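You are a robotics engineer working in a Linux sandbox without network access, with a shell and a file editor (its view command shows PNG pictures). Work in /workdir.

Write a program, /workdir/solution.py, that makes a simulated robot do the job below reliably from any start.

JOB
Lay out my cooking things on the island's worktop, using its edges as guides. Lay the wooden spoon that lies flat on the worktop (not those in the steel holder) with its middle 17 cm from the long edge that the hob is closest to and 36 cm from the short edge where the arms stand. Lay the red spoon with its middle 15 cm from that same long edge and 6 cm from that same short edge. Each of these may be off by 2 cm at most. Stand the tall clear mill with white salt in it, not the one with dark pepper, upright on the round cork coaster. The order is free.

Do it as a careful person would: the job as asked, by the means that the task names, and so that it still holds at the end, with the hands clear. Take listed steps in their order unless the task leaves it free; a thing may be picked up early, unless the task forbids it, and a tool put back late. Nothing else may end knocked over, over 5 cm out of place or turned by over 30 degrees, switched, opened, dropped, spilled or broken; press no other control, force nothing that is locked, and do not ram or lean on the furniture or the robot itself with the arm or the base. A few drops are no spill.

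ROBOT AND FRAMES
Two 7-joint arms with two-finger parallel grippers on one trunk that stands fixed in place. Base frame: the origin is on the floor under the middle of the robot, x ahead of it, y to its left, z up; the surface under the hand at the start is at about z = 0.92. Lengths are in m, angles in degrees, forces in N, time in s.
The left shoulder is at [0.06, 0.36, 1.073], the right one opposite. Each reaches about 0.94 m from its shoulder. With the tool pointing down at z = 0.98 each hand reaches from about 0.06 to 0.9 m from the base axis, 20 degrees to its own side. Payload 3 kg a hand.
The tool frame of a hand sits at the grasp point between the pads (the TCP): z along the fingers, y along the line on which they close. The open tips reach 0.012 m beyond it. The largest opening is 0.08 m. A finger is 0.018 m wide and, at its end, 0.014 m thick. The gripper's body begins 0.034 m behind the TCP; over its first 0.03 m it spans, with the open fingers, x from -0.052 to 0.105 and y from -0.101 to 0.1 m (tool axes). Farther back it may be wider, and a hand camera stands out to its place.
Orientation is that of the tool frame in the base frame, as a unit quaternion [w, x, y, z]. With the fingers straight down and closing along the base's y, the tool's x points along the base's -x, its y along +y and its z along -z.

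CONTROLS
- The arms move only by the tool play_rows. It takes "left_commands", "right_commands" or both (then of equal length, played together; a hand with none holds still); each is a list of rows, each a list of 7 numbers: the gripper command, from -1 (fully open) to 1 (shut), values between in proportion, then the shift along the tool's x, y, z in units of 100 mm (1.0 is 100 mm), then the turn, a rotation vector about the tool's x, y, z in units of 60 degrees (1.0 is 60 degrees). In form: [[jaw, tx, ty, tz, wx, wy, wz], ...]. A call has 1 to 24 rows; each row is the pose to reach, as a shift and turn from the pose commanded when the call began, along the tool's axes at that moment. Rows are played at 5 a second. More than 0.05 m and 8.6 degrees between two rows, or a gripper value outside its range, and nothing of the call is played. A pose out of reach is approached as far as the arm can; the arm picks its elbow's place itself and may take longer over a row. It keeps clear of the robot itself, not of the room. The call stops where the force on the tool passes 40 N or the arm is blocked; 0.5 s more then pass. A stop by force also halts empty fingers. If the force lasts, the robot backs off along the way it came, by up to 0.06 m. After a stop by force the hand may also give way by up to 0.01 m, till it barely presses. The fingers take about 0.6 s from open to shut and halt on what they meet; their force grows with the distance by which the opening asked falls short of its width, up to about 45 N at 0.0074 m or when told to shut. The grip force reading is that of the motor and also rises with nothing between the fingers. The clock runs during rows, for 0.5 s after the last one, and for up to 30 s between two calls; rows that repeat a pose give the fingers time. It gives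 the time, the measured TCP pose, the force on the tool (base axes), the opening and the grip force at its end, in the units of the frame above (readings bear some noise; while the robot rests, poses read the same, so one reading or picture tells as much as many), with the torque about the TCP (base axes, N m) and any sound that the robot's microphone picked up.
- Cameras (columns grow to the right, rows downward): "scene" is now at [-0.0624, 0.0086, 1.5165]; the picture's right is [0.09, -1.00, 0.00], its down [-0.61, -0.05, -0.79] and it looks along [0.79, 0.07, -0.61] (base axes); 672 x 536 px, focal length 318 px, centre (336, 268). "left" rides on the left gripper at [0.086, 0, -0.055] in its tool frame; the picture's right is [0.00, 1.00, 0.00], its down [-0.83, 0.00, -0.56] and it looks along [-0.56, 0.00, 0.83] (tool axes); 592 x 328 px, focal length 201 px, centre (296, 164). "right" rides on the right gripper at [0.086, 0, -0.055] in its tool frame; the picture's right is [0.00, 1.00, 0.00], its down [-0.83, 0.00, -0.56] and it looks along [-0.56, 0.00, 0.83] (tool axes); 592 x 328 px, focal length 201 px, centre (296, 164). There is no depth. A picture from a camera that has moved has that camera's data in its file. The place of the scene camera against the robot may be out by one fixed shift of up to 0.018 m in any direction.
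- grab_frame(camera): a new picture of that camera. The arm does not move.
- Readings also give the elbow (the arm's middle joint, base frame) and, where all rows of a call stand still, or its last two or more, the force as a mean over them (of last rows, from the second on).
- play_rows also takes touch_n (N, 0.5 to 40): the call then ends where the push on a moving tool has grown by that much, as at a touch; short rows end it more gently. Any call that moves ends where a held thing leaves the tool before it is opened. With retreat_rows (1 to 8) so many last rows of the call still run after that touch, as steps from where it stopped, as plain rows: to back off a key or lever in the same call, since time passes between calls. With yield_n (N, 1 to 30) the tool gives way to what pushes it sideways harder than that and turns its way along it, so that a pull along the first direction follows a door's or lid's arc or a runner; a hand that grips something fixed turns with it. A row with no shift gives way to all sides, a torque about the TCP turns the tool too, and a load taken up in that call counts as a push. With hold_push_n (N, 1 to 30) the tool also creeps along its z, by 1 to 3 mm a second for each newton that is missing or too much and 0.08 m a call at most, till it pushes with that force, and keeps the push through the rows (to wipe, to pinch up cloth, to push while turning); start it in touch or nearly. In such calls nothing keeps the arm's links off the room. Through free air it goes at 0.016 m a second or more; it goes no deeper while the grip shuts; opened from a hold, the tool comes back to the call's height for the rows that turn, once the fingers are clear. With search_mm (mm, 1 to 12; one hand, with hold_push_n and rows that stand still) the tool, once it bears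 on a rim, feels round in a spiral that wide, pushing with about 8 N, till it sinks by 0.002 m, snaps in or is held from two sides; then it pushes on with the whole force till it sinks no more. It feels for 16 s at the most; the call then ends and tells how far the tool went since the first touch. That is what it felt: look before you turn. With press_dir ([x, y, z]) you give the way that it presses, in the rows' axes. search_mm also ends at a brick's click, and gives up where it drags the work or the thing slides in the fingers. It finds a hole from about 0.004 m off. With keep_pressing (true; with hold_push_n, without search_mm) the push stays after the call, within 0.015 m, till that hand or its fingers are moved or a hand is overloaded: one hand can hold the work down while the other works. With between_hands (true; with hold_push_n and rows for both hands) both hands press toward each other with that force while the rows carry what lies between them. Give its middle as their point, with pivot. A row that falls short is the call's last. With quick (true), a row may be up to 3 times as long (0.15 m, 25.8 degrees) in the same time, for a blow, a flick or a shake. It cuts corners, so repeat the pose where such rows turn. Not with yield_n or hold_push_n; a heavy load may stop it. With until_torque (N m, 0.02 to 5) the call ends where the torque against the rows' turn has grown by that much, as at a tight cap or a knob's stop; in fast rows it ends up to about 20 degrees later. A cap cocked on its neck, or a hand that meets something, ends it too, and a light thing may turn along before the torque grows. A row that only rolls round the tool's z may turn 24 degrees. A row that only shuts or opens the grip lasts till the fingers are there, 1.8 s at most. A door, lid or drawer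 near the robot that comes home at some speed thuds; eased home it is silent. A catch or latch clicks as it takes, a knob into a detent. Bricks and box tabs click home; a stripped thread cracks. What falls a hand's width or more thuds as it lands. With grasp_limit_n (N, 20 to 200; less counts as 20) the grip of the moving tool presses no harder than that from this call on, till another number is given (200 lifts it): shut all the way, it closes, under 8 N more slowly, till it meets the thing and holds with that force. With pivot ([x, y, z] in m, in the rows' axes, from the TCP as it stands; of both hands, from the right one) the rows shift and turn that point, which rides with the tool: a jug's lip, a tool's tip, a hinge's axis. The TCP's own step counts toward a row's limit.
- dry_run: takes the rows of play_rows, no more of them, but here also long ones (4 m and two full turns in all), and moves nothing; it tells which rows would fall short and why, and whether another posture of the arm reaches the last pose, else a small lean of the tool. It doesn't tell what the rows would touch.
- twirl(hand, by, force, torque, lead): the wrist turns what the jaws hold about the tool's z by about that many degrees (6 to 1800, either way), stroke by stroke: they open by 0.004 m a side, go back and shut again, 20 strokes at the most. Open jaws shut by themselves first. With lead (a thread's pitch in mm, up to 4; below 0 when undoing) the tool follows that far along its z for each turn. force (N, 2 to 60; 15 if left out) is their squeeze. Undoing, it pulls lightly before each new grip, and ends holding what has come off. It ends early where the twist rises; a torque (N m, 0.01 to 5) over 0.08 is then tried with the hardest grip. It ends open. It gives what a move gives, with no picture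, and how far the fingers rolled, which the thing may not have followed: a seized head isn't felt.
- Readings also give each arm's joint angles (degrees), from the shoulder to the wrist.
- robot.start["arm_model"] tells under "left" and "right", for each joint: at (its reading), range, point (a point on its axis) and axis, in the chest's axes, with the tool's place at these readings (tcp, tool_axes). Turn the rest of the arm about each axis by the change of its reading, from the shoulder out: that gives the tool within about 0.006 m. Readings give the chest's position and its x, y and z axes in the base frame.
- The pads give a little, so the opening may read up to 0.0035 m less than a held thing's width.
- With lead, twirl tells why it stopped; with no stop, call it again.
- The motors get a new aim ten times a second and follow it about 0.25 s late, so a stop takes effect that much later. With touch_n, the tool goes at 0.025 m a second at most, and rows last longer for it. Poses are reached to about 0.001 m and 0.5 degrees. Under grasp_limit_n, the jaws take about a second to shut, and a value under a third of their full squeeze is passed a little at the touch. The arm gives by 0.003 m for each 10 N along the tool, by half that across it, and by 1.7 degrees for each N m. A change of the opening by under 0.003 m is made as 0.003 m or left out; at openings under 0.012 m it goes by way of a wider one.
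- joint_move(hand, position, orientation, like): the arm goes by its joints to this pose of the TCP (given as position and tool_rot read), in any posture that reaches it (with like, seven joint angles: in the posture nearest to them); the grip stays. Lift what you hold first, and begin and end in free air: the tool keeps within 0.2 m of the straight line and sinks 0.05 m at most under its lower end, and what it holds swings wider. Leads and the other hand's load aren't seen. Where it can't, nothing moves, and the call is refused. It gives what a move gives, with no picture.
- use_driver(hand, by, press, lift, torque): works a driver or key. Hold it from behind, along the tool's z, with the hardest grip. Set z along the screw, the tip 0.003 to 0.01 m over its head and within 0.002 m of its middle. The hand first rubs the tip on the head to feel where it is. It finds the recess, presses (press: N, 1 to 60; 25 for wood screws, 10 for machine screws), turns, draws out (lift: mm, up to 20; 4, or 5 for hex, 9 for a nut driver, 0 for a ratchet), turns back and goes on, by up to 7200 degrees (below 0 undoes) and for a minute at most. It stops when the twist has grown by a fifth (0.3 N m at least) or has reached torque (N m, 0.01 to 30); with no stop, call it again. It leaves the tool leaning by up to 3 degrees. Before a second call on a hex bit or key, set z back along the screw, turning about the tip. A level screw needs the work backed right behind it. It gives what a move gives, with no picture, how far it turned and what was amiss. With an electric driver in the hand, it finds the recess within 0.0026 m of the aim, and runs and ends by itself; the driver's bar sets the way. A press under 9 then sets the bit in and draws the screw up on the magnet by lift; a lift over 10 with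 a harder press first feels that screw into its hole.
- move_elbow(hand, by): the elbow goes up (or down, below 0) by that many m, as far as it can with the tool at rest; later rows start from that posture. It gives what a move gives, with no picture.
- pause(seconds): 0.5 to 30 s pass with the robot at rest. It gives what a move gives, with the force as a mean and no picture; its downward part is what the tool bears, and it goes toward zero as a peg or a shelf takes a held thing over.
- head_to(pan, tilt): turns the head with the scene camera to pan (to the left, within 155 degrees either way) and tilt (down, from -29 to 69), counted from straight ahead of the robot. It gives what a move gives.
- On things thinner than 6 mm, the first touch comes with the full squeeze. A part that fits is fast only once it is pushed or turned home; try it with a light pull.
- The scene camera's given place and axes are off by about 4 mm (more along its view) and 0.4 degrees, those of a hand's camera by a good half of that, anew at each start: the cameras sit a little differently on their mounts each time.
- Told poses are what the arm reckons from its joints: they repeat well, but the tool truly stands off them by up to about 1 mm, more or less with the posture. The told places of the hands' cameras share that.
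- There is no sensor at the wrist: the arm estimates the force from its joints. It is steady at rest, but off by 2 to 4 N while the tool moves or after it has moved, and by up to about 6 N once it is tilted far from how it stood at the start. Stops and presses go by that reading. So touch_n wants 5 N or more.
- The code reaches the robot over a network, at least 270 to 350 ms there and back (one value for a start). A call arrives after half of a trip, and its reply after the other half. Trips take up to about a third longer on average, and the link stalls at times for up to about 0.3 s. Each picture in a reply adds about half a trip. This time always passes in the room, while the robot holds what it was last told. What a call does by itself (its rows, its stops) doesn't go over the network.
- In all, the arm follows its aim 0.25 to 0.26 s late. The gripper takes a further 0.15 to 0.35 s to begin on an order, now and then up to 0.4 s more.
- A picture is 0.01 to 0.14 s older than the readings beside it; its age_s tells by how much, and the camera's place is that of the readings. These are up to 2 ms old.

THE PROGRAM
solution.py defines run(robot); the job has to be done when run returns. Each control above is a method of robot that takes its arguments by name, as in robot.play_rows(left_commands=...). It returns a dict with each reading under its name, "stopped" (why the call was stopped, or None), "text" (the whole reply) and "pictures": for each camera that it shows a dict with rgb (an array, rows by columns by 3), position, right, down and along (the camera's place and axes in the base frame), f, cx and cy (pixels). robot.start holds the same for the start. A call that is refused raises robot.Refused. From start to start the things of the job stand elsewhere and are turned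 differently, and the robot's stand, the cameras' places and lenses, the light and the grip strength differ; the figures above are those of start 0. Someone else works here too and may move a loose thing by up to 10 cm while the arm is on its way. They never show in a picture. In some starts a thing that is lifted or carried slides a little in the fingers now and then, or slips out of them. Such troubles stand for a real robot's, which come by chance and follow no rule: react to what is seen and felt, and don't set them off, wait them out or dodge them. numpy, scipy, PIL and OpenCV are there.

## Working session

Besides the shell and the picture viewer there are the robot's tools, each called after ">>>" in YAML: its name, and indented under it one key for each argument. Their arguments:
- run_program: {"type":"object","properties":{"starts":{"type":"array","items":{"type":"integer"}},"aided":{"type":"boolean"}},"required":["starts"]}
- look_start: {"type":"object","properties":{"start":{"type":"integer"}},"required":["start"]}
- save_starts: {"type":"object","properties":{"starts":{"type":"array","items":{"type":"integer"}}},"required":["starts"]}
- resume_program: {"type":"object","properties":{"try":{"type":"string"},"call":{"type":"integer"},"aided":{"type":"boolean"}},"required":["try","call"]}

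Start 0 reads:
t: 0.0
left_position: [0.5173, 0.2165, 1.2366]
left_tool_rot: [0.0, -0.001, 1.0, 0.0]
left_force: [0.0, 0.0, 0.0]
left_torque: [0.0, 0.0, 0.0]
left_grip_width: 0.08
left_grip_force: 0.1
left_joint angles: [7.7, -14.6, 8.4, 110.1, 2.1, 84.3, 15.7]
left_elbow: [0.058, 0.3481, 1.3989]
right_position: [0.4807, -0.2007, 1.2448]
right_tool_rot: [0.0, 0.0, 1.0, 0.0]
right_force: [0.0, 0.0, 0.0]
right_torque: [0.0, 0.0, 0.0]
right_grip_width: 0.08
right_grip_force: 0.0
right_joint angles: [9.7, -19.7, 9.0, 113.7, 3.0, 85.8, 18.0]
right_elbow: [0.0292, -0.3518, 1.398]
chest position: [0.0001, 0.0001, 1.073]
chest axes: [[1.0, 0.0004, 0.0], [-0.0004, 1.0, 0.0], [0.0, 0.0, 1.0]]
head pan, tilt: [4.9, 37.4]
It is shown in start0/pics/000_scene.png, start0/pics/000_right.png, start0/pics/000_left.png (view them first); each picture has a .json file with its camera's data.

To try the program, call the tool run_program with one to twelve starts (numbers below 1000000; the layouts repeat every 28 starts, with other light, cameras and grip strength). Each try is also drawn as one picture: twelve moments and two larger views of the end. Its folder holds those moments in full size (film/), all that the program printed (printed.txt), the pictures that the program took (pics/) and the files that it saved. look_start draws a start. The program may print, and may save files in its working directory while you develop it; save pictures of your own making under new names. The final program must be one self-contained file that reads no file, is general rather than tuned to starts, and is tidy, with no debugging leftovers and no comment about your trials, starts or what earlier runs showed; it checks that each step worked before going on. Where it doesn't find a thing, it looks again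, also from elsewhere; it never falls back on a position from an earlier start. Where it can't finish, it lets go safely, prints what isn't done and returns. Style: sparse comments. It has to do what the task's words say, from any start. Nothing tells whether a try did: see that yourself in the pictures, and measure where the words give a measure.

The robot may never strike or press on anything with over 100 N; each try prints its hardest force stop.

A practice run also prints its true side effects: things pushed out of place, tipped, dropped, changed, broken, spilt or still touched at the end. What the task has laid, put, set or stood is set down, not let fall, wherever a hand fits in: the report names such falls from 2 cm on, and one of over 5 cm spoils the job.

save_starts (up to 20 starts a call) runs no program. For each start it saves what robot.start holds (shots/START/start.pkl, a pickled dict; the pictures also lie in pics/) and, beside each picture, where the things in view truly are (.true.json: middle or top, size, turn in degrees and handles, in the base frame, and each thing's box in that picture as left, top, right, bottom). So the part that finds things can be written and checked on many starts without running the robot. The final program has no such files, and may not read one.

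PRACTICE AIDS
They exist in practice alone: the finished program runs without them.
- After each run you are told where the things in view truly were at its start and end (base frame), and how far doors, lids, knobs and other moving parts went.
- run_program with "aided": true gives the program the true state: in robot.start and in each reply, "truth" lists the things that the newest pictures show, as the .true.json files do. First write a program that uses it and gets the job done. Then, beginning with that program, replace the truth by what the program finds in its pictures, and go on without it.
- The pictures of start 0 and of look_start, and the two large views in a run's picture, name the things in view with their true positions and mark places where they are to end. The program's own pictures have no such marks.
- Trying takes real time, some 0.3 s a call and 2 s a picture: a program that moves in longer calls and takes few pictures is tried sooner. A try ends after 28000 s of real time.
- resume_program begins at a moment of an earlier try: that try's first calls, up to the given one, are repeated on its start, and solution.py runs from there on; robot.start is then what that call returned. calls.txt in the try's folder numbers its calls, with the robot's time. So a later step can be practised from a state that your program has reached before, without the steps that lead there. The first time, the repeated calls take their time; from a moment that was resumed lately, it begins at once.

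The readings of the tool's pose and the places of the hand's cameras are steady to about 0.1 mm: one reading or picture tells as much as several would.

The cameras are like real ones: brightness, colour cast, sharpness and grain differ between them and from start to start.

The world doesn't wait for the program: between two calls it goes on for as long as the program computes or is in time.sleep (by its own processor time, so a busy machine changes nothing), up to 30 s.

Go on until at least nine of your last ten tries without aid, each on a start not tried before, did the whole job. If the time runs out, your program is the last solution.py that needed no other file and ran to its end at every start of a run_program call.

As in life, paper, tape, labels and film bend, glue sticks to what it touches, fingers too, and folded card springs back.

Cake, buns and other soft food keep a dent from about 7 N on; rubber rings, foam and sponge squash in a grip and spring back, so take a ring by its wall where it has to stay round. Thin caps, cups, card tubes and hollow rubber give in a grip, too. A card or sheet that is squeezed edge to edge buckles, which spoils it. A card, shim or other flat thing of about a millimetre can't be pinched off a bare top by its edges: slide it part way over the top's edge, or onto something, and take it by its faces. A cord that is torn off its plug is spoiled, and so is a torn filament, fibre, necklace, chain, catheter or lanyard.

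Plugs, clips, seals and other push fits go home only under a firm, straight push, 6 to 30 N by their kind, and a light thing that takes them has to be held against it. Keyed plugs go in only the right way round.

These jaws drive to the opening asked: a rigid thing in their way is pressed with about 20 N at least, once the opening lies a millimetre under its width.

```bash
cd /workdir; ls -laR . | head -50; cat start0/pics/*.json; nproc; free -g; python3 -c "import sys, cv2, scipy, numpy; print(sys.version, cv2.__version__, scipy.__version__, numpy.__version__)"; pip list 2>/dev/null
```

```text
.:
total 16
drwxr-xr-x  4 agent agent 4096 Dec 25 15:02 .
drwxr-xr-x 22 root  root  4096 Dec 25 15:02 ..
drwxr-xr-x  2 agent agent 4096 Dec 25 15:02 pics
drwxr-xr-x  3 agent agent 4096 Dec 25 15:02 start0

./pics:
total 8
drwxr-xr-x 2 agent agent 4096 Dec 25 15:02 .
drwxr-xr-x 4 agent agent 4096 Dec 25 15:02 ..

./start0:
total 12
drwxr-xr-x 3 agent agent 4096 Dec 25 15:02 .
drwxr-xr-x 4 agent agent 4096 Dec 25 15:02 ..
drwxr-xr-x 2 agent agent 4096 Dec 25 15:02 pics

./start0/pics:
total 1024
drwxr-xr-x 2 agent agent   4096 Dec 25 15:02 .
drwxr-xr-x 3 agent agent   4096 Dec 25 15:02 ..
-rw-r--r-- 1 agent agent    194 Jan  1  1970 000_left.json
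-rw-r--r-- 1 agent agent 248511 Jan  1  1970 000_left.png
-rw-r--r-- 1 agent agent    197 Jan  1  1970 000_right.json
-rw-r--r-- 1 agent agent 245070 Jan  1  1970 000_right.png
-rw-r--r-- 1 agent agent    197 Jan  1  1970 000_scene.json
-rw-r--r-- 1 agent agent 531453 Jan  1  1970 000_scene.png
{"position": [0.4321, 0.2167, 1.2918], "right": [-0.002, 1.0, -0.0007], "down": [0.8274, 0.002, 0.5617], "along": [0.5617, 0.0006, -0.8274], "f": 200.7, "cx": 296.0, "cy": 164.0, "age_s": 0.133}{"position": [0.3939, -0.2007, 1.2992], "right": [-0.0007, 1.0, -0.0007], "down": [0.8279, 0.001, 0.5609], "along": [0.5609, -0.0002, -0.8279], "f": 200.7, "cx": 296.0, "cy": 164.0, "age_s": 0.121}{"position": [-0.0624, 0.0086, 1.5165], "right": [0.0856, -0.9963, 0.0], "down": [-0.6051, -0.052, -0.7945], "along": [0.7916, 0.068, -0.6073], "f": 318.0, "cx": 336.0, "cy": 268.0, "age_s": 0.122}2
               total        used        free      shared  buff/cache   available
Mem:               3           0           3           0           0           3
Swap:              0           0           0
3.13.15 (main, Aug  5 2026, 12:25:43) [GCC 15.3.0] 4.12.0 1.16.1 2.3.5
```

View /workdir/start0/pics/000_scene.png

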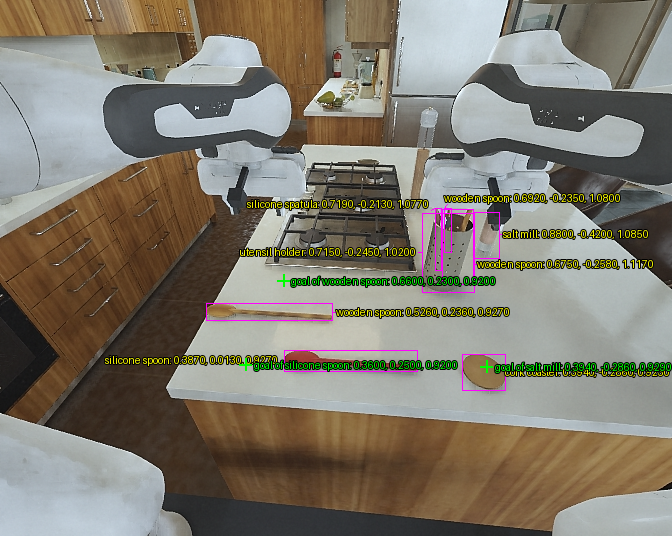

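View /workdir/start0/pics/000_right.png

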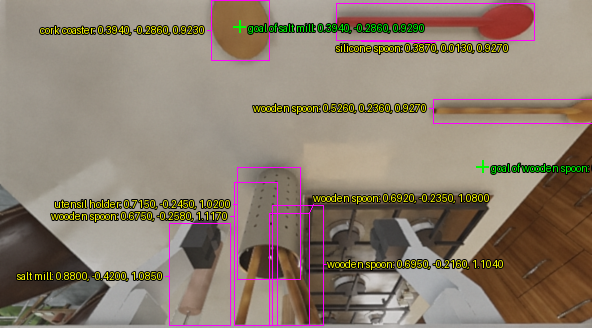

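View /workdir/start0/pics/000_left.png

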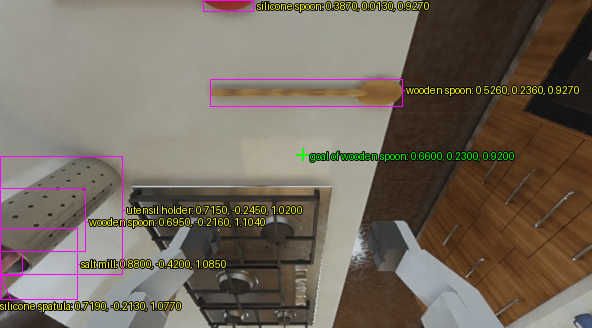

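>>> save_starts:
  starts: [0,1,2,3,4,5,6,7,8,9,10,11,12,13,14,15,16,17,18,19]

```text
shots/0: start.pkl, pics/000_scene.true.json, pics/000_right.true.json, pics/000_left.true.json
shots/1: start.pkl, pics/000_scene.true.json, pics/000_right.true.json, pics/000_left.true.json
shots/2: start.pkl, pics/000_scene.true.json, pics/000_right.true.json, pics/000_left.true.json
shots/3: start.pkl, pics/000_scene.true.json, pics/000_right.true.json, pics/000_left.true.json
shots/4: start.pkl, pics/000_scene.true.json, pics/000_right.true.json, pics/000_left.true.json
shots/5: start.pkl, pics/000_scene.true.json, pics/000_right.true.json, pics/000_left.true.json
shots/6: start.pkl, pics/000_scene.true.json, pics/000_right.true.json, pics/000_left.true.json
shots/7: start.pkl, pics/000_scene.true.json, pics/000_right.true.json, pics/000_left.true.json
shots/8: start.pkl, pics/000_scene.true.json, pics/000_right.true.json, pics/000_left.true.json
shots/9: start.pkl, pics/000_scene.true.json, pics/000_right.true.json, pics/000_left.true.json
shots/10: start.pkl, pics/000_scene.true.json, pics/000_right.true.json, pics/000_left.true.json
shots/11: start.pkl, pics/000_scene.true.json, pics/000_right.true.json, pics/000_left.true.json
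shots/12: start.pkl, pics/000_scene.true.json, pics/000_right.true.json, pics/000_left.true.json
shots/13: start.pkl, pics/000_scene.true.json, pics/000_right.true.json, pics/000_left.true.json
shots/14: start.pkl, pics/000_scene.true.json, pics/000_right.true.json, pics/000_left.true.json
shots/15: start.pkl, pics/000_scene.true.json, pics/000_right.true.json, pics/000_left.true.json
shots/16: start.pkl, pics/000_scene.true.json, pics/000_right.true.json, pics/000_left.true.json
shots/17: start.pkl, pics/000_scene.true.json, pics/000_right.true.json, pics/000_left.true.json
shots/18: start.pkl, pics/000_scene.true.json, pics/000_right.true.json, pics/000_left.true.json
shots/19: start.pkl, pics/000_scene.true.json, pics/000_right.true.json, pics/000_left.true.json
```

>>> save_starts:
  starts: [20,21,22,23,24,25,26,27,28,29,30,31,32,33,34,35,36,37,38,39]

```text
shots/20: start.pkl, pics/000_scene.true.json, pics/000_right.true.json, pics/000_left.true.json
shots/21: start.pkl, pics/000_scene.true.json, pics/000_right.true.json, pics/000_left.true.json
shots/22: start.pkl, pics/000_scene.true.json, pics/000_right.true.json, pics/000_left.true.json
shots/23: start.pkl, pics/000_scene.true.json, pics/000_right.true.json, pics/000_left.true.json
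shots/24: start.pkl, pics/000_scene.true.json, pics/000_right.true.json, pics/000_left.true.json
shots/25: start.pkl, pics/000_scene.true.json, pics/000_right.true.json, pics/000_left.true.json
shots/26: start.pkl, pics/000_scene.true.json, pics/000_right.true.json, pics/000_left.true.json
shots/27: start.pkl, pics/000_scene.true.json, pics/000_right.true.json, pics/000_left.true.json
shots/28: start.pkl, pics/000_scene.true.json, pics/000_right.true.json, pics/000_left.true.json
shots/29: start.pkl, pics/000_scene.true.json, pics/000_right.true.json, pics/000_left.true.json
shots/30: start.pkl, pics/000_scene.true.json, pics/000_right.true.json, pics/000_left.true.json
shots/31: start.pkl, pics/000_scene.true.json, pics/000_right.true.json, pics/000_left.true.json
shots/32: start.pkl, pics/000_scene.true.json, pics/000_right.true.json, pics/000_left.true.json
shots/33: start.pkl, pics/000_scene.true.json, pics/000_right.true.json, pics/000_left.true.json
shots/34: start.pkl, pics/000_scene.true.json, pics/000_right.true.json, pics/000_left.true.json
shots/35: start.pkl, pics/000_scene.true.json, pics/000_right.true.json, pics/000_left.true.json
shots/36: start.pkl, pics/000_scene.true.json, pics/000_right.true.json, pics/000_left.true.json
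shots/37: start.pkl, pics/000_scene.true.json, pics/000_right.true.json, pics/000_left.true.json
shots/38: start.pkl, pics/000_scene.true.json, pics/000_right.true.json, pics/000_left.true.json
shots/39: start.pkl, pics/000_scene.true.json, pics/000_right.true.json, pics/000_left.true.json
```

```bash
cd /workdir; ls shots/0 shots/0/pics; cat shots/0/pics/000_scene.true.json; echo; python3 -c "
import pickle,pprint
d=pickle.load(open('shots/0/start.pkl','rb'))
for k,v in d.items():
    if k=='pictures':
        for c,p in v.items(): print(c,{a:(b if a!='rgb' else b.shape) for a,b in p.items()})
    else: print(k, v)
"; python3 -c "import importlib.metadata as m; print([ (d.name,d.version) for d in m.distributions()])"; which gcc g++ cc
```

```text
shots/0:
pics
start.pkl

shots/0/pics:
000_left.json
000_left.png
000_left.true.json
000_right.json
000_right.png
000_right.true.json
000_scene.json
000_scene.png
000_scene.true.json
{"time_s": 0.0, "things": [{"name": "wooden spoon", "centre": [0.526, 0.236, 0.927], "size": [0.34, 0.048, 0.014], "yaw": 90.0, "tilt": 6, "foot_top_z": [0.917, 0.937], "box": [206, 303, 332, 320]}, {"name": "island far end", "top": [0.5, 0.03, 0.92], "size": [0.66, 0.36], "yaw": 90.0}, {"name": "silicone spoon", "centre": [0.387, 0.013, 0.927], "size": [0.3, 0.048, 0.014], "yaw": 90.0, "tilt": 6, "foot_top_z": [0.917, 0.937], "box": [284, 350, 417, 371]}, {"name": "salt mill", "centre": [0.88, -0.42, 1.085], "size": [0.054, 0.055, 0.33], "yaw": 158.0, "tilt": 0, "foot_top_z": [0.92, 1.25], "box": [474, 212, 499, 258]}, {"name": "cork coaster", "centre": [0.394, -0.286, 0.923], "size": [0.09, 0.09, 0.006], "yaw": -91.0, "tilt": 0, "foot_top_z": [0.92, 0.926], "box": [462, 354, 505, 390]}, {"name": "wooden spoon", "centre": [0.675, -0.258, 1.117],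 "size": [0.386, 0.048, 0.014], "yaw": -153.0, "tilt": 84, "foot_top_z": [0.924, 1.311], "box": [442, 209, 473, 284]}, {"name": "wooden spoon", "centre": [0.695, -0.216, 1.104], "size": [0.386, 0.056, 0.014], "yaw": 129.0, "tilt": 69, "foot_top_z": [0.92, 1.288]}, {"name": "wooden spoon", "centre": [0.692, -0.235, 1.08], "size": [0.33, 0.034, 0.014], "yaw": 131.0, "tilt": 109, "foot_top_z": [0.922, 1.239], "box": [444, 208, 451, 252]}, {"name": "silicone spatula", "centre": [0.719, -0.213, 1.077], "size": [0.31, 0.036, 0.014], "yaw": 121.0, "tilt": 77, "foot_top_z": [0.923, 1.23], "box": [435, 208, 441, 270]}, {"name": "utensil holder", "centre": [0.715, -0.245, 1.02], "size": [0.104, 0.104, 0.2], "yaw": 90.0, "tilt": 0, "foot_top_z": [0.92, 1.12], "box": [422, 213, 474, 292]}]}
stopped None
text t: 0.0
left_position: [0.5173, 0.2165, 1.2366]
left_tool_rot: [0.0, -0.001, 1.0, 0.0]
left_force: [0.0, 0.0, 0.0]
left_torque: [0.0, 0.0, 0.0]
left_grip_width: 0.08
left_grip_force: 0.1
left_joint angles: [7.7, -14.6, 8.4, 110.1, 2.1, 84.3, 15.7]
left_elbow: [0.058, 0.3481, 1.3989]
right_position: [0.4807, -0.2007, 1.2448]
right_tool_rot: [0.0, 0.0, 1.0, 0.0]
right_force: [0.0, 0.0, 0.0]
right_torque: [0.0, 0.0, 0.0]
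right_grip_width: 0.08
right_grip_force: 0.0
right_joint angles: [9.7, -19.7, 9.0, 113.7, 3.0, 85.8, 18.0]
right_elbow: [0.0292, -0.3518, 1.398]
chest position: [0.0001, 0.0001, 1.073]
chest axes: [[1.0, 0.0004, 0.0], [-0.0004, 1.0, 0.0], [0.0, 0.0, 1.0]]
head pan, tilt: [4.9, 37.4]
t 0.0
left_position [0.5173, 0.2165, 1.2366]
left_tool_rot [0.0, -0.001, 1.0, 0.0]
left_force [0.0, 0.0, 0.0]
left_torque [0.0, 0.0, 0.0]
left_grip_width 0.08
left_grip_force 0.1
left_joint angles [7.7, -14.6, 8.4, 110.1, 2.1, 84.3, 15.7]
left_elbow [0.058, 0.3481, 1.3989]
right_position [0.4807, -0.2007, 1.2448]
right_tool_rot [0.0, 0.0, 1.0, 0.0]
right_force [0.0, 0.0, 0.0]
right_torque [0.0, 0.0, 0.0]
right_grip_width 0.08
right_grip_force 0.0
right_joint angles [9.7, -19.7, 9.0, 113.7, 3.0, 85.8, 18.0]
right_elbow [0.0292, -0.3518, 1.398]
chest position [0.0001, 0.0001, 1.073]
chest axes [[1.0, 0.0004, 0.0], [-0.0004, 1.0, 0.0], [0.0, 0.0, 1.0]]
head pan, tilt [4.9, 37.4]
scene {'position': array([-0.0624,  0.0086,  1.5165]), 'right': array([ 0.0856, -0.9963,  0.    ]), 'down': array([-0.6051, -0.052 , -0.7945]), 'along': array([ 0.7916,  0.068 , -0.6073]), 'f': 318.0, 'cx': 336.0, 'cy': 268.0, 'age_s': 0.122, 'rgb': (536, 672, 3)}
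right {'position': array([ 0.3939, -0.2007,  1.2992]), 'right': array([-7.e-04,  1.e+00, -7.e-04]), 'down': array([0.8279, 0.001 , 0.5609]), 'along': array([ 5.609e-01, -2.000e-04, -8.279e-01]), 'f': 200.7, 'cx': 296.0, 'cy': 164.0, 'age_s': 0.121, 'rgb': (328, 592, 3)}
left {'position': array([0.4321, 0.2167, 1.2918]), 'right': array([-2.e-03,  1.e+00, -7.e-04]), 'down': array([0.8274, 0.002 , 0.5617]), 'along': array([ 5.617e-01,  6.000e-04, -8.274e-01]), 'f': 200.7, 'cx': 296.0, 'cy': 164.0, 'age_s': 0.133, 'rgb': (328, 592, 3)}
arm_model {'left': {'at': [7.71, -14.6, 8.41, 110.12, 2.12, 84.32, 15.7], 'range': [[-164.0, 164.0], [-99.0, 99.0], [-164.0, 164.0], [6.0, 174.0], [-164.0, 164.0], [-33.0, 179.0], [-209.0, 119.0]], 'point': [[0.06, 0.36, 0.0], [0.06, 0.36, 0.0], [-0.0189, 0.3707, 0.3058], [0.0577, 0.3481, 0.3264], [0.4327, 0.24, 0.3705], [0.4327, 0.24, 0.3705], [0.5175, 0.2163, 0.2635]], 'axis': [[0.0, 0.0, -1.0], [0.1341, 0.991, 0.0], [0.2498, -0.0338, -0.9677], [0.2728, 0.9614, 0.0369], [-0.9583, 0.2682, 0.0988], [0.2695, 0.963, 0.0001], [-0.0003, 0.0, 1.0]], 'slides': [False, False, False, False, False, False, False], 'tcp': [0.5175, 0.2163, 0.1635], 'tool_axes': [[-1.0, -0.0012, -0.0003], [-0.0012, 1.0, 0.0], [0.0003, 0.0, -1.0]]}, 'right': {'at': [9.72, -19.68, 9.02, 113.67, 3.05, 85.83, 18.0], 'range': [[-164.0, 164.0], [-99.0, 99.0], [-164.0, 164.0], [6.0, 174.0], [-164.0, 164.0], [-33.0, 179.0], [-209.0, 119.0]], 'point': [[0.06, -0.36, 0.0], [0.06, -0.36, 0.0], [-0.0449, -0.378, 0.2975], [0.0285, -0.3523, 0.325], [0.3972, -0.228, 0.379], [0.3972, -0.228, 0.379], [0.4808, -0.2008, 0.2719]], 'axis': [[0.0, 0.0, 1.0], [-0.1688, 0.9857, 0.0], [-0.332, -0.0569, 0.9416], [-0.3121, 0.9486, -0.0528], [0.9485, 0.308, -0.0733], [-0.3089, 0.9511, 0.0003], [-0.0006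, 0.0001, -1.0]], 'slides': [False, False, False, False, False, False, False], 'tcp': [0.4807, -0.2008, 0.1719], 'tool_axes': [[-1.0, 0.0001, 0.0006], [0.0001, 1.0, 0.0001], [-0.0006, 0.0001, -1.0]]}}
[('opencv-python-headless', '4.12.0.88'), ('PyOpenGL', '3.1.10'), ('scipy', '1.16.1'), ('pillow', '12.3.0'), ('fsspec', '2024.12.0'), ('numpy', '2.3.5'), ('absl-py', '2.2.2'), ('glfw', '2.10.0'), ('mujoco', '3.10.0'), ('etils', '1.12.0'), ('typing_extensions', '4.15.0'), ('importlib_resources', '6.4.4'), ('zipp', '3.21.0')]which: no gcc in (/usr/local/sbin:/usr/local/bin:/usr/sbin:/usr/bin:/sbin:/bin)
which: no g++ in (/usr/local/sbin:/usr/local/bin:/usr/sbin:/usr/bin:/sbin:/bin)
which: no cc in (/usr/local/sbin:/usr/local/bin:/usr/sbin:/usr/bin:/sbin:/bin)
```

```bash
cd /workdir; mkdir -p dev view; cat > dev/mont.py <<'E'
import sys, cv2, numpy as np, pickle
def mont(ims, cols):
    h=max(i.shape[0] for i in ims); w=max(i.shape[1] for i in ims)
    rows=(len(ims)+cols-1)//cols
    out=np.zeros((rows*h,cols*w,3),np.uint8)
    for k,i in enumerate(ims):
        out[k//cols*h:k//cols*h+i.shape[0],k%cols*w:k%cols*w+i.shape[1]]=i
    return out
if __name__=='__main__':
    for g in range(0,28,6):
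        ims=[]
        for s in range(g,g+6):
            d=pickle.load(open(f'shots/{s}/start.pkl','rb'))
            im=d['pictures']['scene']['rgb'][:,:,::-1].copy()
            cv2.putText(im,str(s),(5,25),0,0.9,(0,255,255),2)
            ims.append(im)
        cv2.imwrite(f'view/m{g}.png',mont(ims,3))
E
python3 dev/mont.py
```

```text
(no output)
```

View /workdir/view/m0.png

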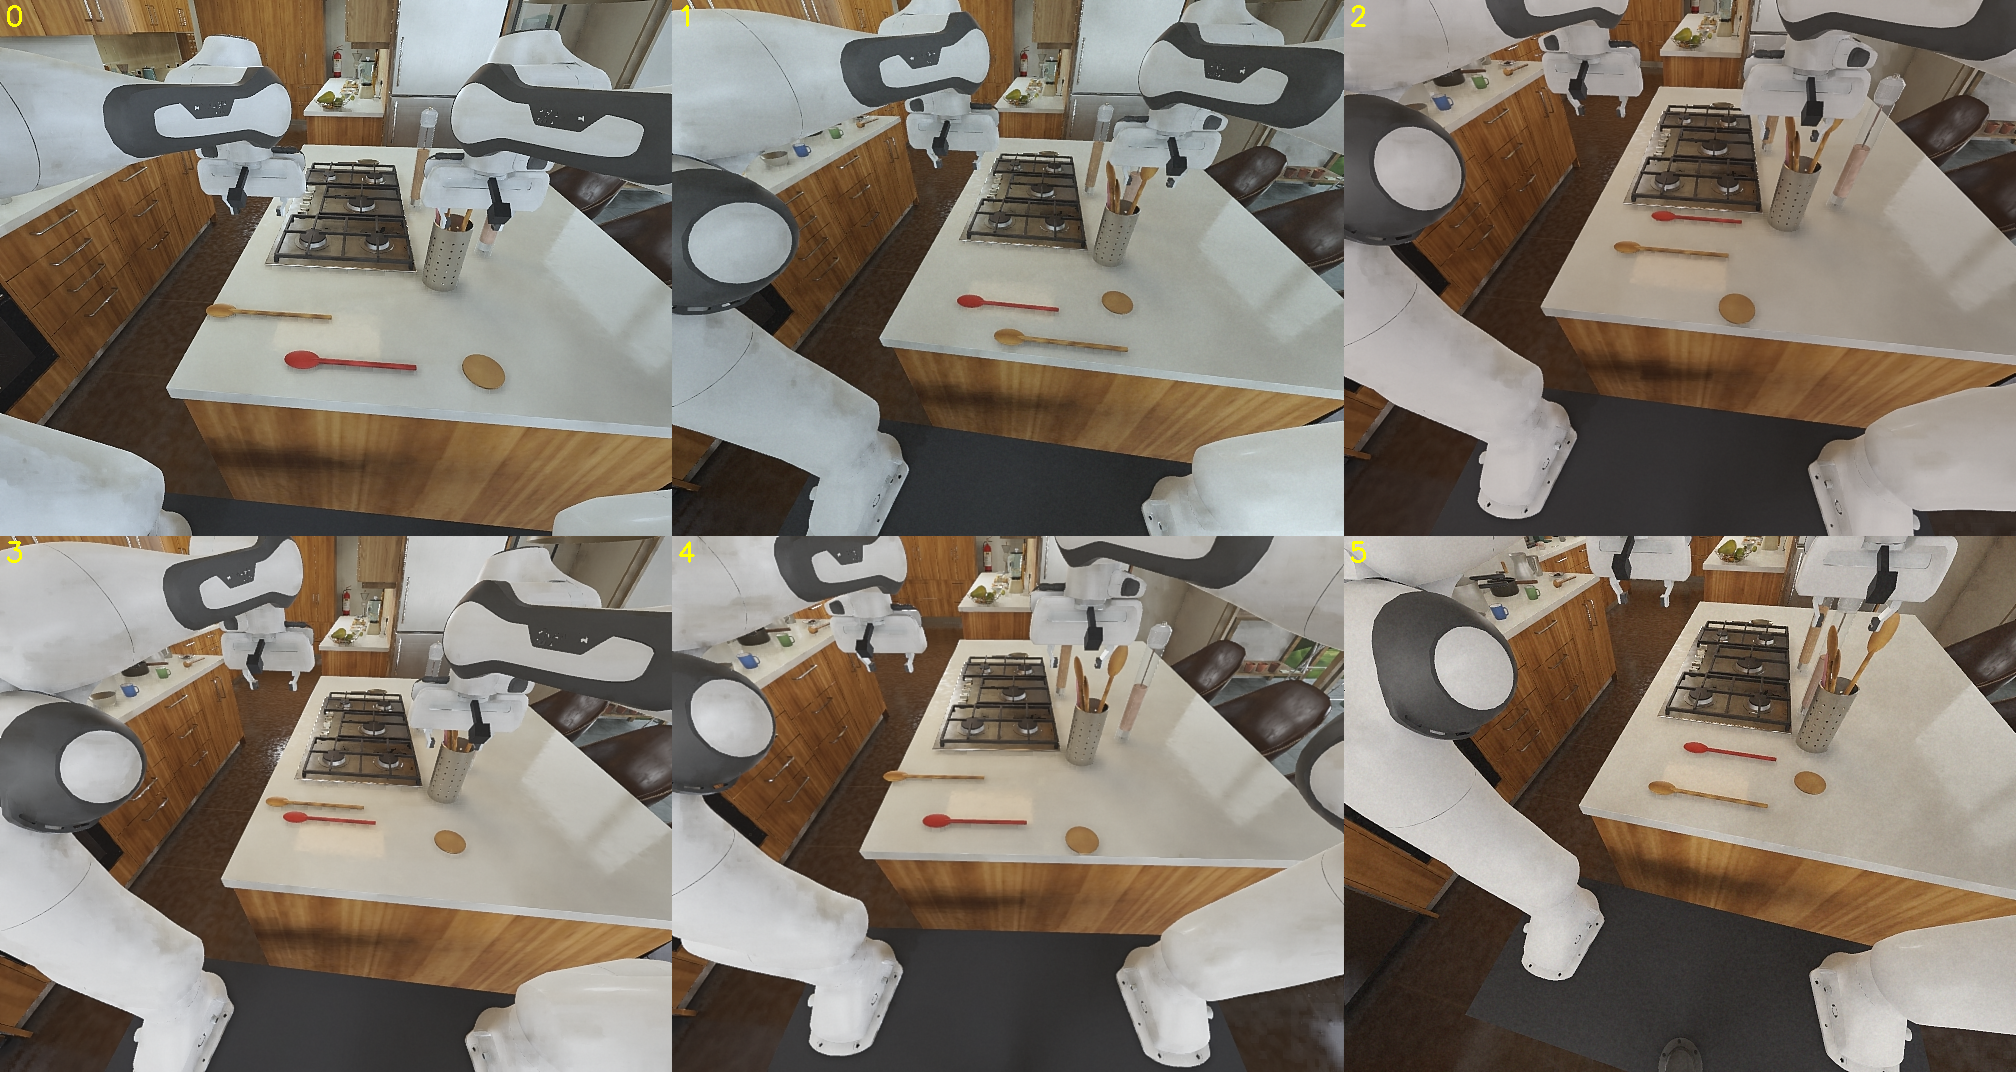

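```bash
cd /workdir; python3 -c "
import json,pickle
for s in range(0,40):
    th={}
    for c in ['scene','left','right']:
        for t in json.load(open(f'shots/{s}/pics/000_{c}.true.json'))['things']:
            if t['name']=='wooden spoon' and t['centre'][2]>0.97: continue
            if t['name']=='silicone spatula': continue
            th[t['name']]=t
    d=pickle.load(open(f'shots/{s}/start.pkl','rb'))
    o=f'{s}: '
    for n,t in sorted(th.items()):
        c=t.get('centre',t.get('top'))
        o+=f\"{n[:9]} {c[0]:.2f},{c[1]:.2f} \"+(f\"y{t['yaw']:.0f} \" if 'spoon' in n or 'isl' in n else '')+(f\"L{t['size'][0]}\" if 'spoon' in n else '')+(f\"h{t['size'][2]}\" if 'mill' in n else '')+' | '
    print(o, d['head pan, tilt'])
"
```

```text
0: cork coas 0.39,-0.29  | island fa 0.50,0.03 y90  | salt mill 0.88,-0.42 h0.33 | silicone  0.39,0.01 y90 L0.3 | utensil h 0.71,-0.24  | wooden sp 0.53,0.24 y90 L0.34 |  [4.9, 37.4]
1: cork coas 0.50,-0.24  | island fa 0.50,0.03 y90  | salt mill 0.97,-0.34 h0.33 | silicone  0.45,0.08 y90 L0.3 | utensil h 0.71,-0.24  | wooden sp 0.34,-0.07 y90 L0.34 |  [7.0, 41.6]Traceback (most recent call last):
  File "<string>", line 14, in <module>
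    o+=f"{n[:9]} {c[0]:.2f},{c[1]:.2f} "+(f"y{t['yaw']:.0f} " if 'spoon' in n or 'isl' in n else '')+(f"L{t['size'][0]}" if 'spoon' in n else '')+(f"h{t['size'][2]}" if 'mill' in n else '')+' | '
                                                                                                                                                       ~^^^^^^^^
KeyError: 'size'
```

```bash
cd /workdir; python3 -c "
import json,pickle
names=set()
for s in range(0,40):
    th={}
    for c in ['scene','left','right']:
        for t in json.load(open(f'shots/{s}/pics/000_{c}.true.json'))['things']:
            names.add(t['name'])
            if t['name']=='wooden spoon' and t['centre'][2]>0.97: continue
            if t['name'] in('silicone spatula','island far end'): continue
            th[t['name']]=t
    d=pickle.load(open(f'shots/{s}/start.pkl','rb'))
    o=f'{s}: '
    for n,t in sorted(th.items()):
        c=t.get('centre',t.get('top'))
        o+=f\"{n[:6]} {c[0]:.2f},{c[1]:.2f} \"+(f\"y{t['yaw']:.0f} \" if 'spoon' in n else '')+'| '
    print(o)
print(names)
"; grep -h -o '{"name": "pepper[^}]*}' shots/*/pics/*scene.true.json | head -3;  grep -h -o '{"name": "island[^}]*}' shots/*/pics/*scene.true.json | sort | uniq -c
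```

```text
0: cork c 0.39,-0.29 | salt m 0.88,-0.42 | silico 0.39,0.01 y90 | utensi 0.71,-0.24 | wooden 0.53,0.24 y90 | 
1: cork c 0.50,-0.24 | salt m 0.97,-0.34 | silico 0.45,0.08 y90 | utensi 0.71,-0.24 | wooden 0.34,-0.07 y90 | 
2: cork c 0.35,-0.09 | right  0.89,0.17 | salt m 0.82,-0.43 | salt m 0.82,-0.43 | silico 0.69,0.04 y90 | utensi 0.71,-0.24 | wooden 0.53,0.10 y90 | 
3: cork c 0.49,-0.27 | salt m 0.90,-0.42 | silico 0.54,0.10 y90 | utensi 0.71,-0.29 | wooden 0.61,0.15 y90 | 
4: cork c 0.34,-0.19 | right  0.89,0.17 | salt m 0.84,-0.43 | salt m 0.84,-0.43 | silico 0.40,0.11 y90 | utensi 0.71,-0.24 | wooden 0.59,0.26 y90 | 
5: cork c 0.53,-0.23 | salt m 0.86,-0.23 | salt m 0.86,-0.23 | silico 0.60,0.02 y90 | utensi 0.71,-0.24 | wooden 0.41,0.06 y90 | 
6: cork c 0.44,-0.26 | salt m 0.95,-0.34 | silico 0.56,0.20 y90 | utensi 0.71,-0.20 | wooden 0.35,0.18 y90 | 
7: cork c 0.38,-0.20 | salt m 1.00,-0.31 | silico 0.65,0.13 y90 | utensi 0.71,-0.14 | wooden 0.51,0.03 y90 | 
8: cork c 0.50,-0.28 | salt m 0.94,-0.29 | silico 0.37,-0.04 y90 | utensi 0.77,-0.24 | wooden 0.59,-0.01 y90 | 
9: cork c 0.55,-0.24 | salt m 0.92,-0.23 | silico 0.54,0.05 y90 | utensi 0.77,-0.20 | wooden 0.68,0.21 y90 | 
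10: cork c 0.43,-0.28 | salt m 0.71,-0.36 | salt m 0.71,-0.36 | silico 0.41,-0.05 y90 | utensi 0.71,-0.24 | wooden 0.32,0.19 y90 | 
11: cork c 0.51,-0.22 | salt m 0.97,-0.24 | silico 0.64,0.08 y90 | utensi 0.71,-0.24 | wooden 0.40,0.09 y90 | 
12: cork c 0.48,-0.28 | salt m 0.93,-0.22 | silico 0.68,0.05 y90 | utensi 0.77,-0.24 | wooden 0.43,0.13 y90 | 
13: cork c 0.38,-0.26 | salt m 0.76,-0.31 | salt m 0.76,-0.31 | silico 0.42,0.22 y90 | utensi 0.77,-0.20 | wooden 0.65,0.12 y90 | 
14: cork c 0.47,-0.30 | salt m 0.85,-0.37 | silico 0.61,0.03 y90 | utensi 0.77,-0.24 | wooden 0.40,0.19 y90 | 
15: cork c 0.49,-0.19 | salt m 0.86,-0.34 | silico 0.43,0.08 y90 | utensi 0.71,-0.24 | wooden 0.36,0.16 y90 | 
16: cork c 0.41,-0.14 | salt m 0.90,-0.32 | salt m 0.90,-0.32 | silico 0.49,0.20 y90 | utensi 0.77,-0.20 | wooden 0.40,0.12 y90 | 
17: cork c 0.52,-0.09 | salt m 0.91,-0.35 | silico 0.72,0.03 y90 | wooden 0.63,-0.03 y90 | 
18: cork c 0.35,-0.21 | salt m 0.95,-0.35 | silico 0.44,-0.01 y90 | utensi 0.71,-0.24 | wooden 0.33,0.15 y90 | 
19: cork c 0.43,-0.25 | right  0.89,0.22 | right  0.89,0.10 | salt m 0.90,-0.17 | silico 0.33,-0.06 y90 | utensi 0.71,-0.20 | wooden 0.33,0.28 y90 | 
20: cork c 0.36,-0.23 | salt m 0.82,-0.38 | silico 0.65,0.10 y90 | utensi 0.71,-0.20 | wooden 0.58,0.02 y90 | 
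21: cork c 0.43,-0.30 | right  0.89,0.17 | salt m 0.88,-0.41 | silico 0.40,0.17 y90 | utensi 0.71,-0.24 | wooden 0.59,0.24 y90 | 
22: cork c 0.50,-0.36 | right  0.89,-0.11 | salt m 0.87,-0.47 | salt m 0.87,-0.47 | silico 0.46,0.15 y90 | utensi 0.71,-0.29 | wooden 0.33,-0.07 y90 | 
23: cork c 0.37,-0.04 | salt m 1.00,-0.37 | silico 0.47,-0.03 y90 | utensi 0.71,-0.24 | wooden 0.54,-0.06 y90 | 
24: cork c 0.46,-0.35 | salt m 0.85,-0.40 | silico 0.35,0.02 y90 | utensi 0.71,-0.29 | wooden 0.43,0.01 y90 | 
25: cork c 0.38,-0.24 | salt m 0.91,-0.36 | silico 0.39,0.05 y90 | utensi 0.77,-0.24 | wooden 0.61,0.08 y90 | 
26: cork c 0.52,-0.27 | right  0.89,0.17 | salt m 0.84,-0.41 | silico 0.53,-0.04 y90 | utensi 0.71,-0.24 | wooden 0.40,0.14 y90 | 
27: cork c 0.45,-0.29 | salt m 0.93,-0.45 | silico 0.53,0.10 y90 | utensi 0.71,-0.24 | wooden 0.39,0.12 y90 | 
28: cork c 0.39,-0.29 | right  0.89,0.17 | right  0.89,0.05 | salt m 0.88,-0.42 | silico 0.39,0.01 y90 | utensi 0.71,-0.24 | wooden 0.53,0.24 y90 | 
29: cork c 0.50,-0.24 | salt m 0.97,-0.34 | silico 0.45,0.08 y90 | utensi 0.71,-0.24 | wooden 0.34,-0.07 y90 | 
30: cork c 0.35,-0.09 | salt m 0.82,-0.43 | salt m 0.82,-0.43 | silico 0.69,0.04 y90 | utensi 0.71,-0.24 | wooden 0.53,0.10 y90 | 
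31: cork c 0.49,-0.27 | right  0.89,-0.11 | salt m 0.90,-0.42 | silico 0.54,0.10 y90 | utensi 0.71,-0.29 | wooden 0.61,0.15 y90 | 
32: cork c 0.34,-0.19 | salt m 0.84,-0.43 | salt m 0.84,-0.43 | silico 0.40,0.11 y90 | utensi 0.71,-0.24 | wooden 0.59,0.26 y90 | 
33: cork c 0.53,-0.23 | salt m 0.86,-0.23 | salt m 0.86,-0.23 | silico 0.60,0.02 y90 | utensi 0.71,-0.24 | wooden 0.41,0.06 y90 | 
34: cork c 0.44,-0.26 | salt m 0.95,-0.34 | silico 0.56,0.20 y90 | utensi 0.71,-0.20 | wooden 0.35,0.18 y90 | 
35: cork c 0.38,-0.20 | right  0.89,0.27 | right  0.89,0.15 | salt m 1.00,-0.31 | silico 0.65,0.13 y90 | utensi 0.71,-0.14 | wooden 0.51,0.03 y90 | 
36: cork c 0.50,-0.28 | salt m 0.94,-0.29 | silico 0.37,-0.04 y90 | utensi 0.77,-0.24 | wooden 0.59,-0.01 y90 | 
37: cork c 0.55,-0.24 | salt m 0.92,-0.23 | silico 0.54,0.05 y90 | utensi 0.77,-0.20 | wooden 0.68,0.21 y90 | 
38: cork c 0.43,-0.28 | salt m 0.71,-0.36 | salt m 0.71,-0.36 | silico 0.41,-0.05 y90 | utensi 0.71,-0.24 | wooden 0.32,0.19 y90 | 
39: cork c 0.51,-0.22 | salt m 0.97,-0.24 | silico 0.64,0.08 y90 | utensi 0.71,-0.24 | wooden 0.40,0.09 y90 | 
{'silicone spatula', 'cork coaster', 'wooden spoon', 'right back burner cap', 'right front burner cap', 'right hob grate', 'silicone spoon', 'salt mill', 'salt mill top', 'utensil holder', 'island far end'}
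      4 {"name": "island far end", "top": [0.5, -0.02, 0.92], "size": [0.66, 0.36], "yaw": 90.0}
     20 {"name": "island far end", "top": [0.5, 0.03, 0.92], "size": [0.66, 0.36], "yaw": 90.0}
      4 {"name": "island far end", "top": [0.5, 0.08, 0.92], "size": [0.66, 0.36], "yaw": 90.0}
      2 {"name": "island far end", "top": [0.5, 0.13, 0.92], "size": [0.66, 0.36], "yaw": 90.0}
      5 {"name": "island far end", "top": [0.55, 0.03, 0.92], "size": [0.66, 0.36], "yaw": 90.0}
      4 {"name": "island far end", "top": [0.55, 0.08, 0.92], "size": [0.66, 0.36], "yaw": 90.0}
      1 {"name": "island far end", "top": [0.6, 0.03, 0.92], "size": [0.66, 0.36], "yaw": 90.0}
```

>>> look_start:
  start: 2

```text
t: 0.0
left_position: [0.6056, 0.2671, 1.2761]
left_tool_rot: [0.0, 0.0, 1.0, 0.0]
left_force: [0.0, 0.0, 0.0]
left_torque: [0.0, 0.0, 0.0]
left_grip_width: 0.0801
left_grip_force: 0.0
left_joint angles: [8.0, 0.3, 1.6, 87.9, 0.0, 91.8, 9.6]
left_elbow: [0.1429, 0.346, 1.389]
right_position: [0.5008, -0.137, 1.2861]
right_tool_rot: [0.0, 0.0, 1.0, 0.0]
right_force: [0.0, 0.0, 0.0]
right_torque: [0.0, 0.0, 0.0]
right_grip_width: 0.0801
right_grip_force: 0.1
right_joint angles: [19.9, -10.3, 6.1, 98.5, 1.1, 91.8, 25.9]
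right_elbow: [0.0801, -0.344, 1.3989]
chest position: [0.0, 0.0001, 1.0728]
chest axes: [[1.0, 0.0, 0.0], [0.0, 1.0, 0.0], [0.0, 0.0, 1.0]]
head pan, tilt: [7.0, 47.5]
pictures: runs/003_start2/pics/000_scene.png, runs/003_start2/pics/000_right.png, runs/003_start2/pics/000_left.png
```

```bash
cd /workdir; python3 -c "
import cv2
a=cv2.imread('runs/003_start2/pics/000_scene.png'); 
cv2.imwrite('view/a.png',cv2.resize(a,None,fx=2,fy=2,interpolation=cv2.INTER_CUBIC))
import pickle,numpy as np,sys
sys.path.insert(0,'dev')
from mont import mont
ims=[]
for s in [2,4,5,10,13,16,19,22,30,38,33,32]:
    d=pickle.load(open(f'shots/{s}/start.pkl','rb'))
    p=d['pictures']['scene']
    P=np.array([0.85,-0.3,1.08])-p['position']
    u=int(p['cx']+p['f']*P@p['right']/(P@p['along'])); v=int(p['cy']+p['f']*P@p['down']/(P@p['along']))
    im=p['rgb'][:,:,::-1]
    im=cv2.getRectSubPix(np.ascontiguousarray(im),(160,200),(u,v))
    im=cv2.resize(im,None,fx=2.5,fy=2.5,interpolation=cv2.INTER_CUBIC)
    cv2.putText(im,str(s),(5,25),0,0.9,(0,255,255),2)
    ims.append(im)
cv2.imwrite('view/b.png',mont(ims,4))
"; grep -h -o '{"name": "salt mill top[^}]*}' shots/*/pics/*.true.json | head -3; grep -h -o '{"name": "right[^}]*}' shots/*/pics/*.true.json | head -8
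```

```text
{"name": "salt mill top", "centre": [0.709, -0.357, 1.277], "handles": [[0.709, -0.357, 1.279]], "moves": "turns", "axis": [0.0, 0.0, -1.0], "pivot": [0.709, -0.357, 1.269], "now": -0.0, "shut_open": [0.0, 360.0]}
{"name": "salt mill top", "centre": [0.709, -0.357, 1.277], "handles": [[0.709, -0.357, 1.279]], "moves": "turns", "axis": [0.0, 0.0, -1.0], "pivot": [0.709, -0.357, 1.269], "now": -0.0, "shut_open": [0.0, 360.0], "box": [53, 313, 92, 328]}
{"name": "salt mill top", "centre": [0.709, -0.357, 1.277], "handles": [[0.709, -0.357, 1.279]], "moves": "turns", "axis": [0.0, 0.0, -1.0], "pivot": [0.709, -0.357, 1.269], "now": -0.0, "shut_open": [0.0, 360.0], "box": [470, 128, 495, 159]}
{"name": "right front burner cap", "centre": [0.892, 0.217, 0.949], "size": [0.092, 0.092, 0.007], "yaw": -180.0, "tilt": 0, "foot_top_z": [0.946, 0.953], "box": [233, 199, 272, 227]}
{"name": "right hob grate", "centre": [0.892, 0.102, 0.949], "size": [0.28, 0.444, 0.042], "yaw": -180.0, "tilt": 0, "foot_top_z": [0.928, 0.97], "box": [74, 160, 297, 254]}
{"name": "right front burner cap", "centre": [0.892, 0.217, 0.949], "size": [0.092, 0.092, 0.007], "yaw": -180.0, "tilt": 0, "foot_top_z": [0.946, 0.953], "box": [396, 211, 427, 229]}
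{"name": "right hob grate", "centre": [0.892, 0.102, 0.949], "size": [0.28, 0.444, 0.042], "yaw": -180.0, "tilt": 0, "foot_top_z": [0.928, 0.97], "box": [306, 184, 466, 252]}
{"name": "right front burner cap", "centre": [0.892, 0.217, 0.949], "size": [0.092, 0.092, 0.007], "yaw": -180.0, "tilt": 0, "foot_top_z": [0.946, 0.953], "box": [325, 218, 348, 231]}
{"name": "right hob grate", "centre": [0.892, 0.102, 0.949], "size": [0.28, 0.444, 0.042], "yaw": -180.0, "tilt": 0, "foot_top_z": [0.928, 0.97], "box": [301, 204, 422, 259]}
{"name": "right front burner cap", "centre": [0.892, 0.167, 0.949], "size": [0.092, 0.092, 0.007], "yaw": -180.0, "tilt": 0, "foot_top_z": [0.946, 0.953], "box": [240, 186, 276, 212]}
{"name": "right front burner cap", "centre": [0.892, 0.167, 0.949], "size": [0.092, 0.092, 0.007], "yaw": -180.0, "tilt": 0, "foot_top_z": [0.946, 0.953], "box": [387, 212, 416, 225]}
```

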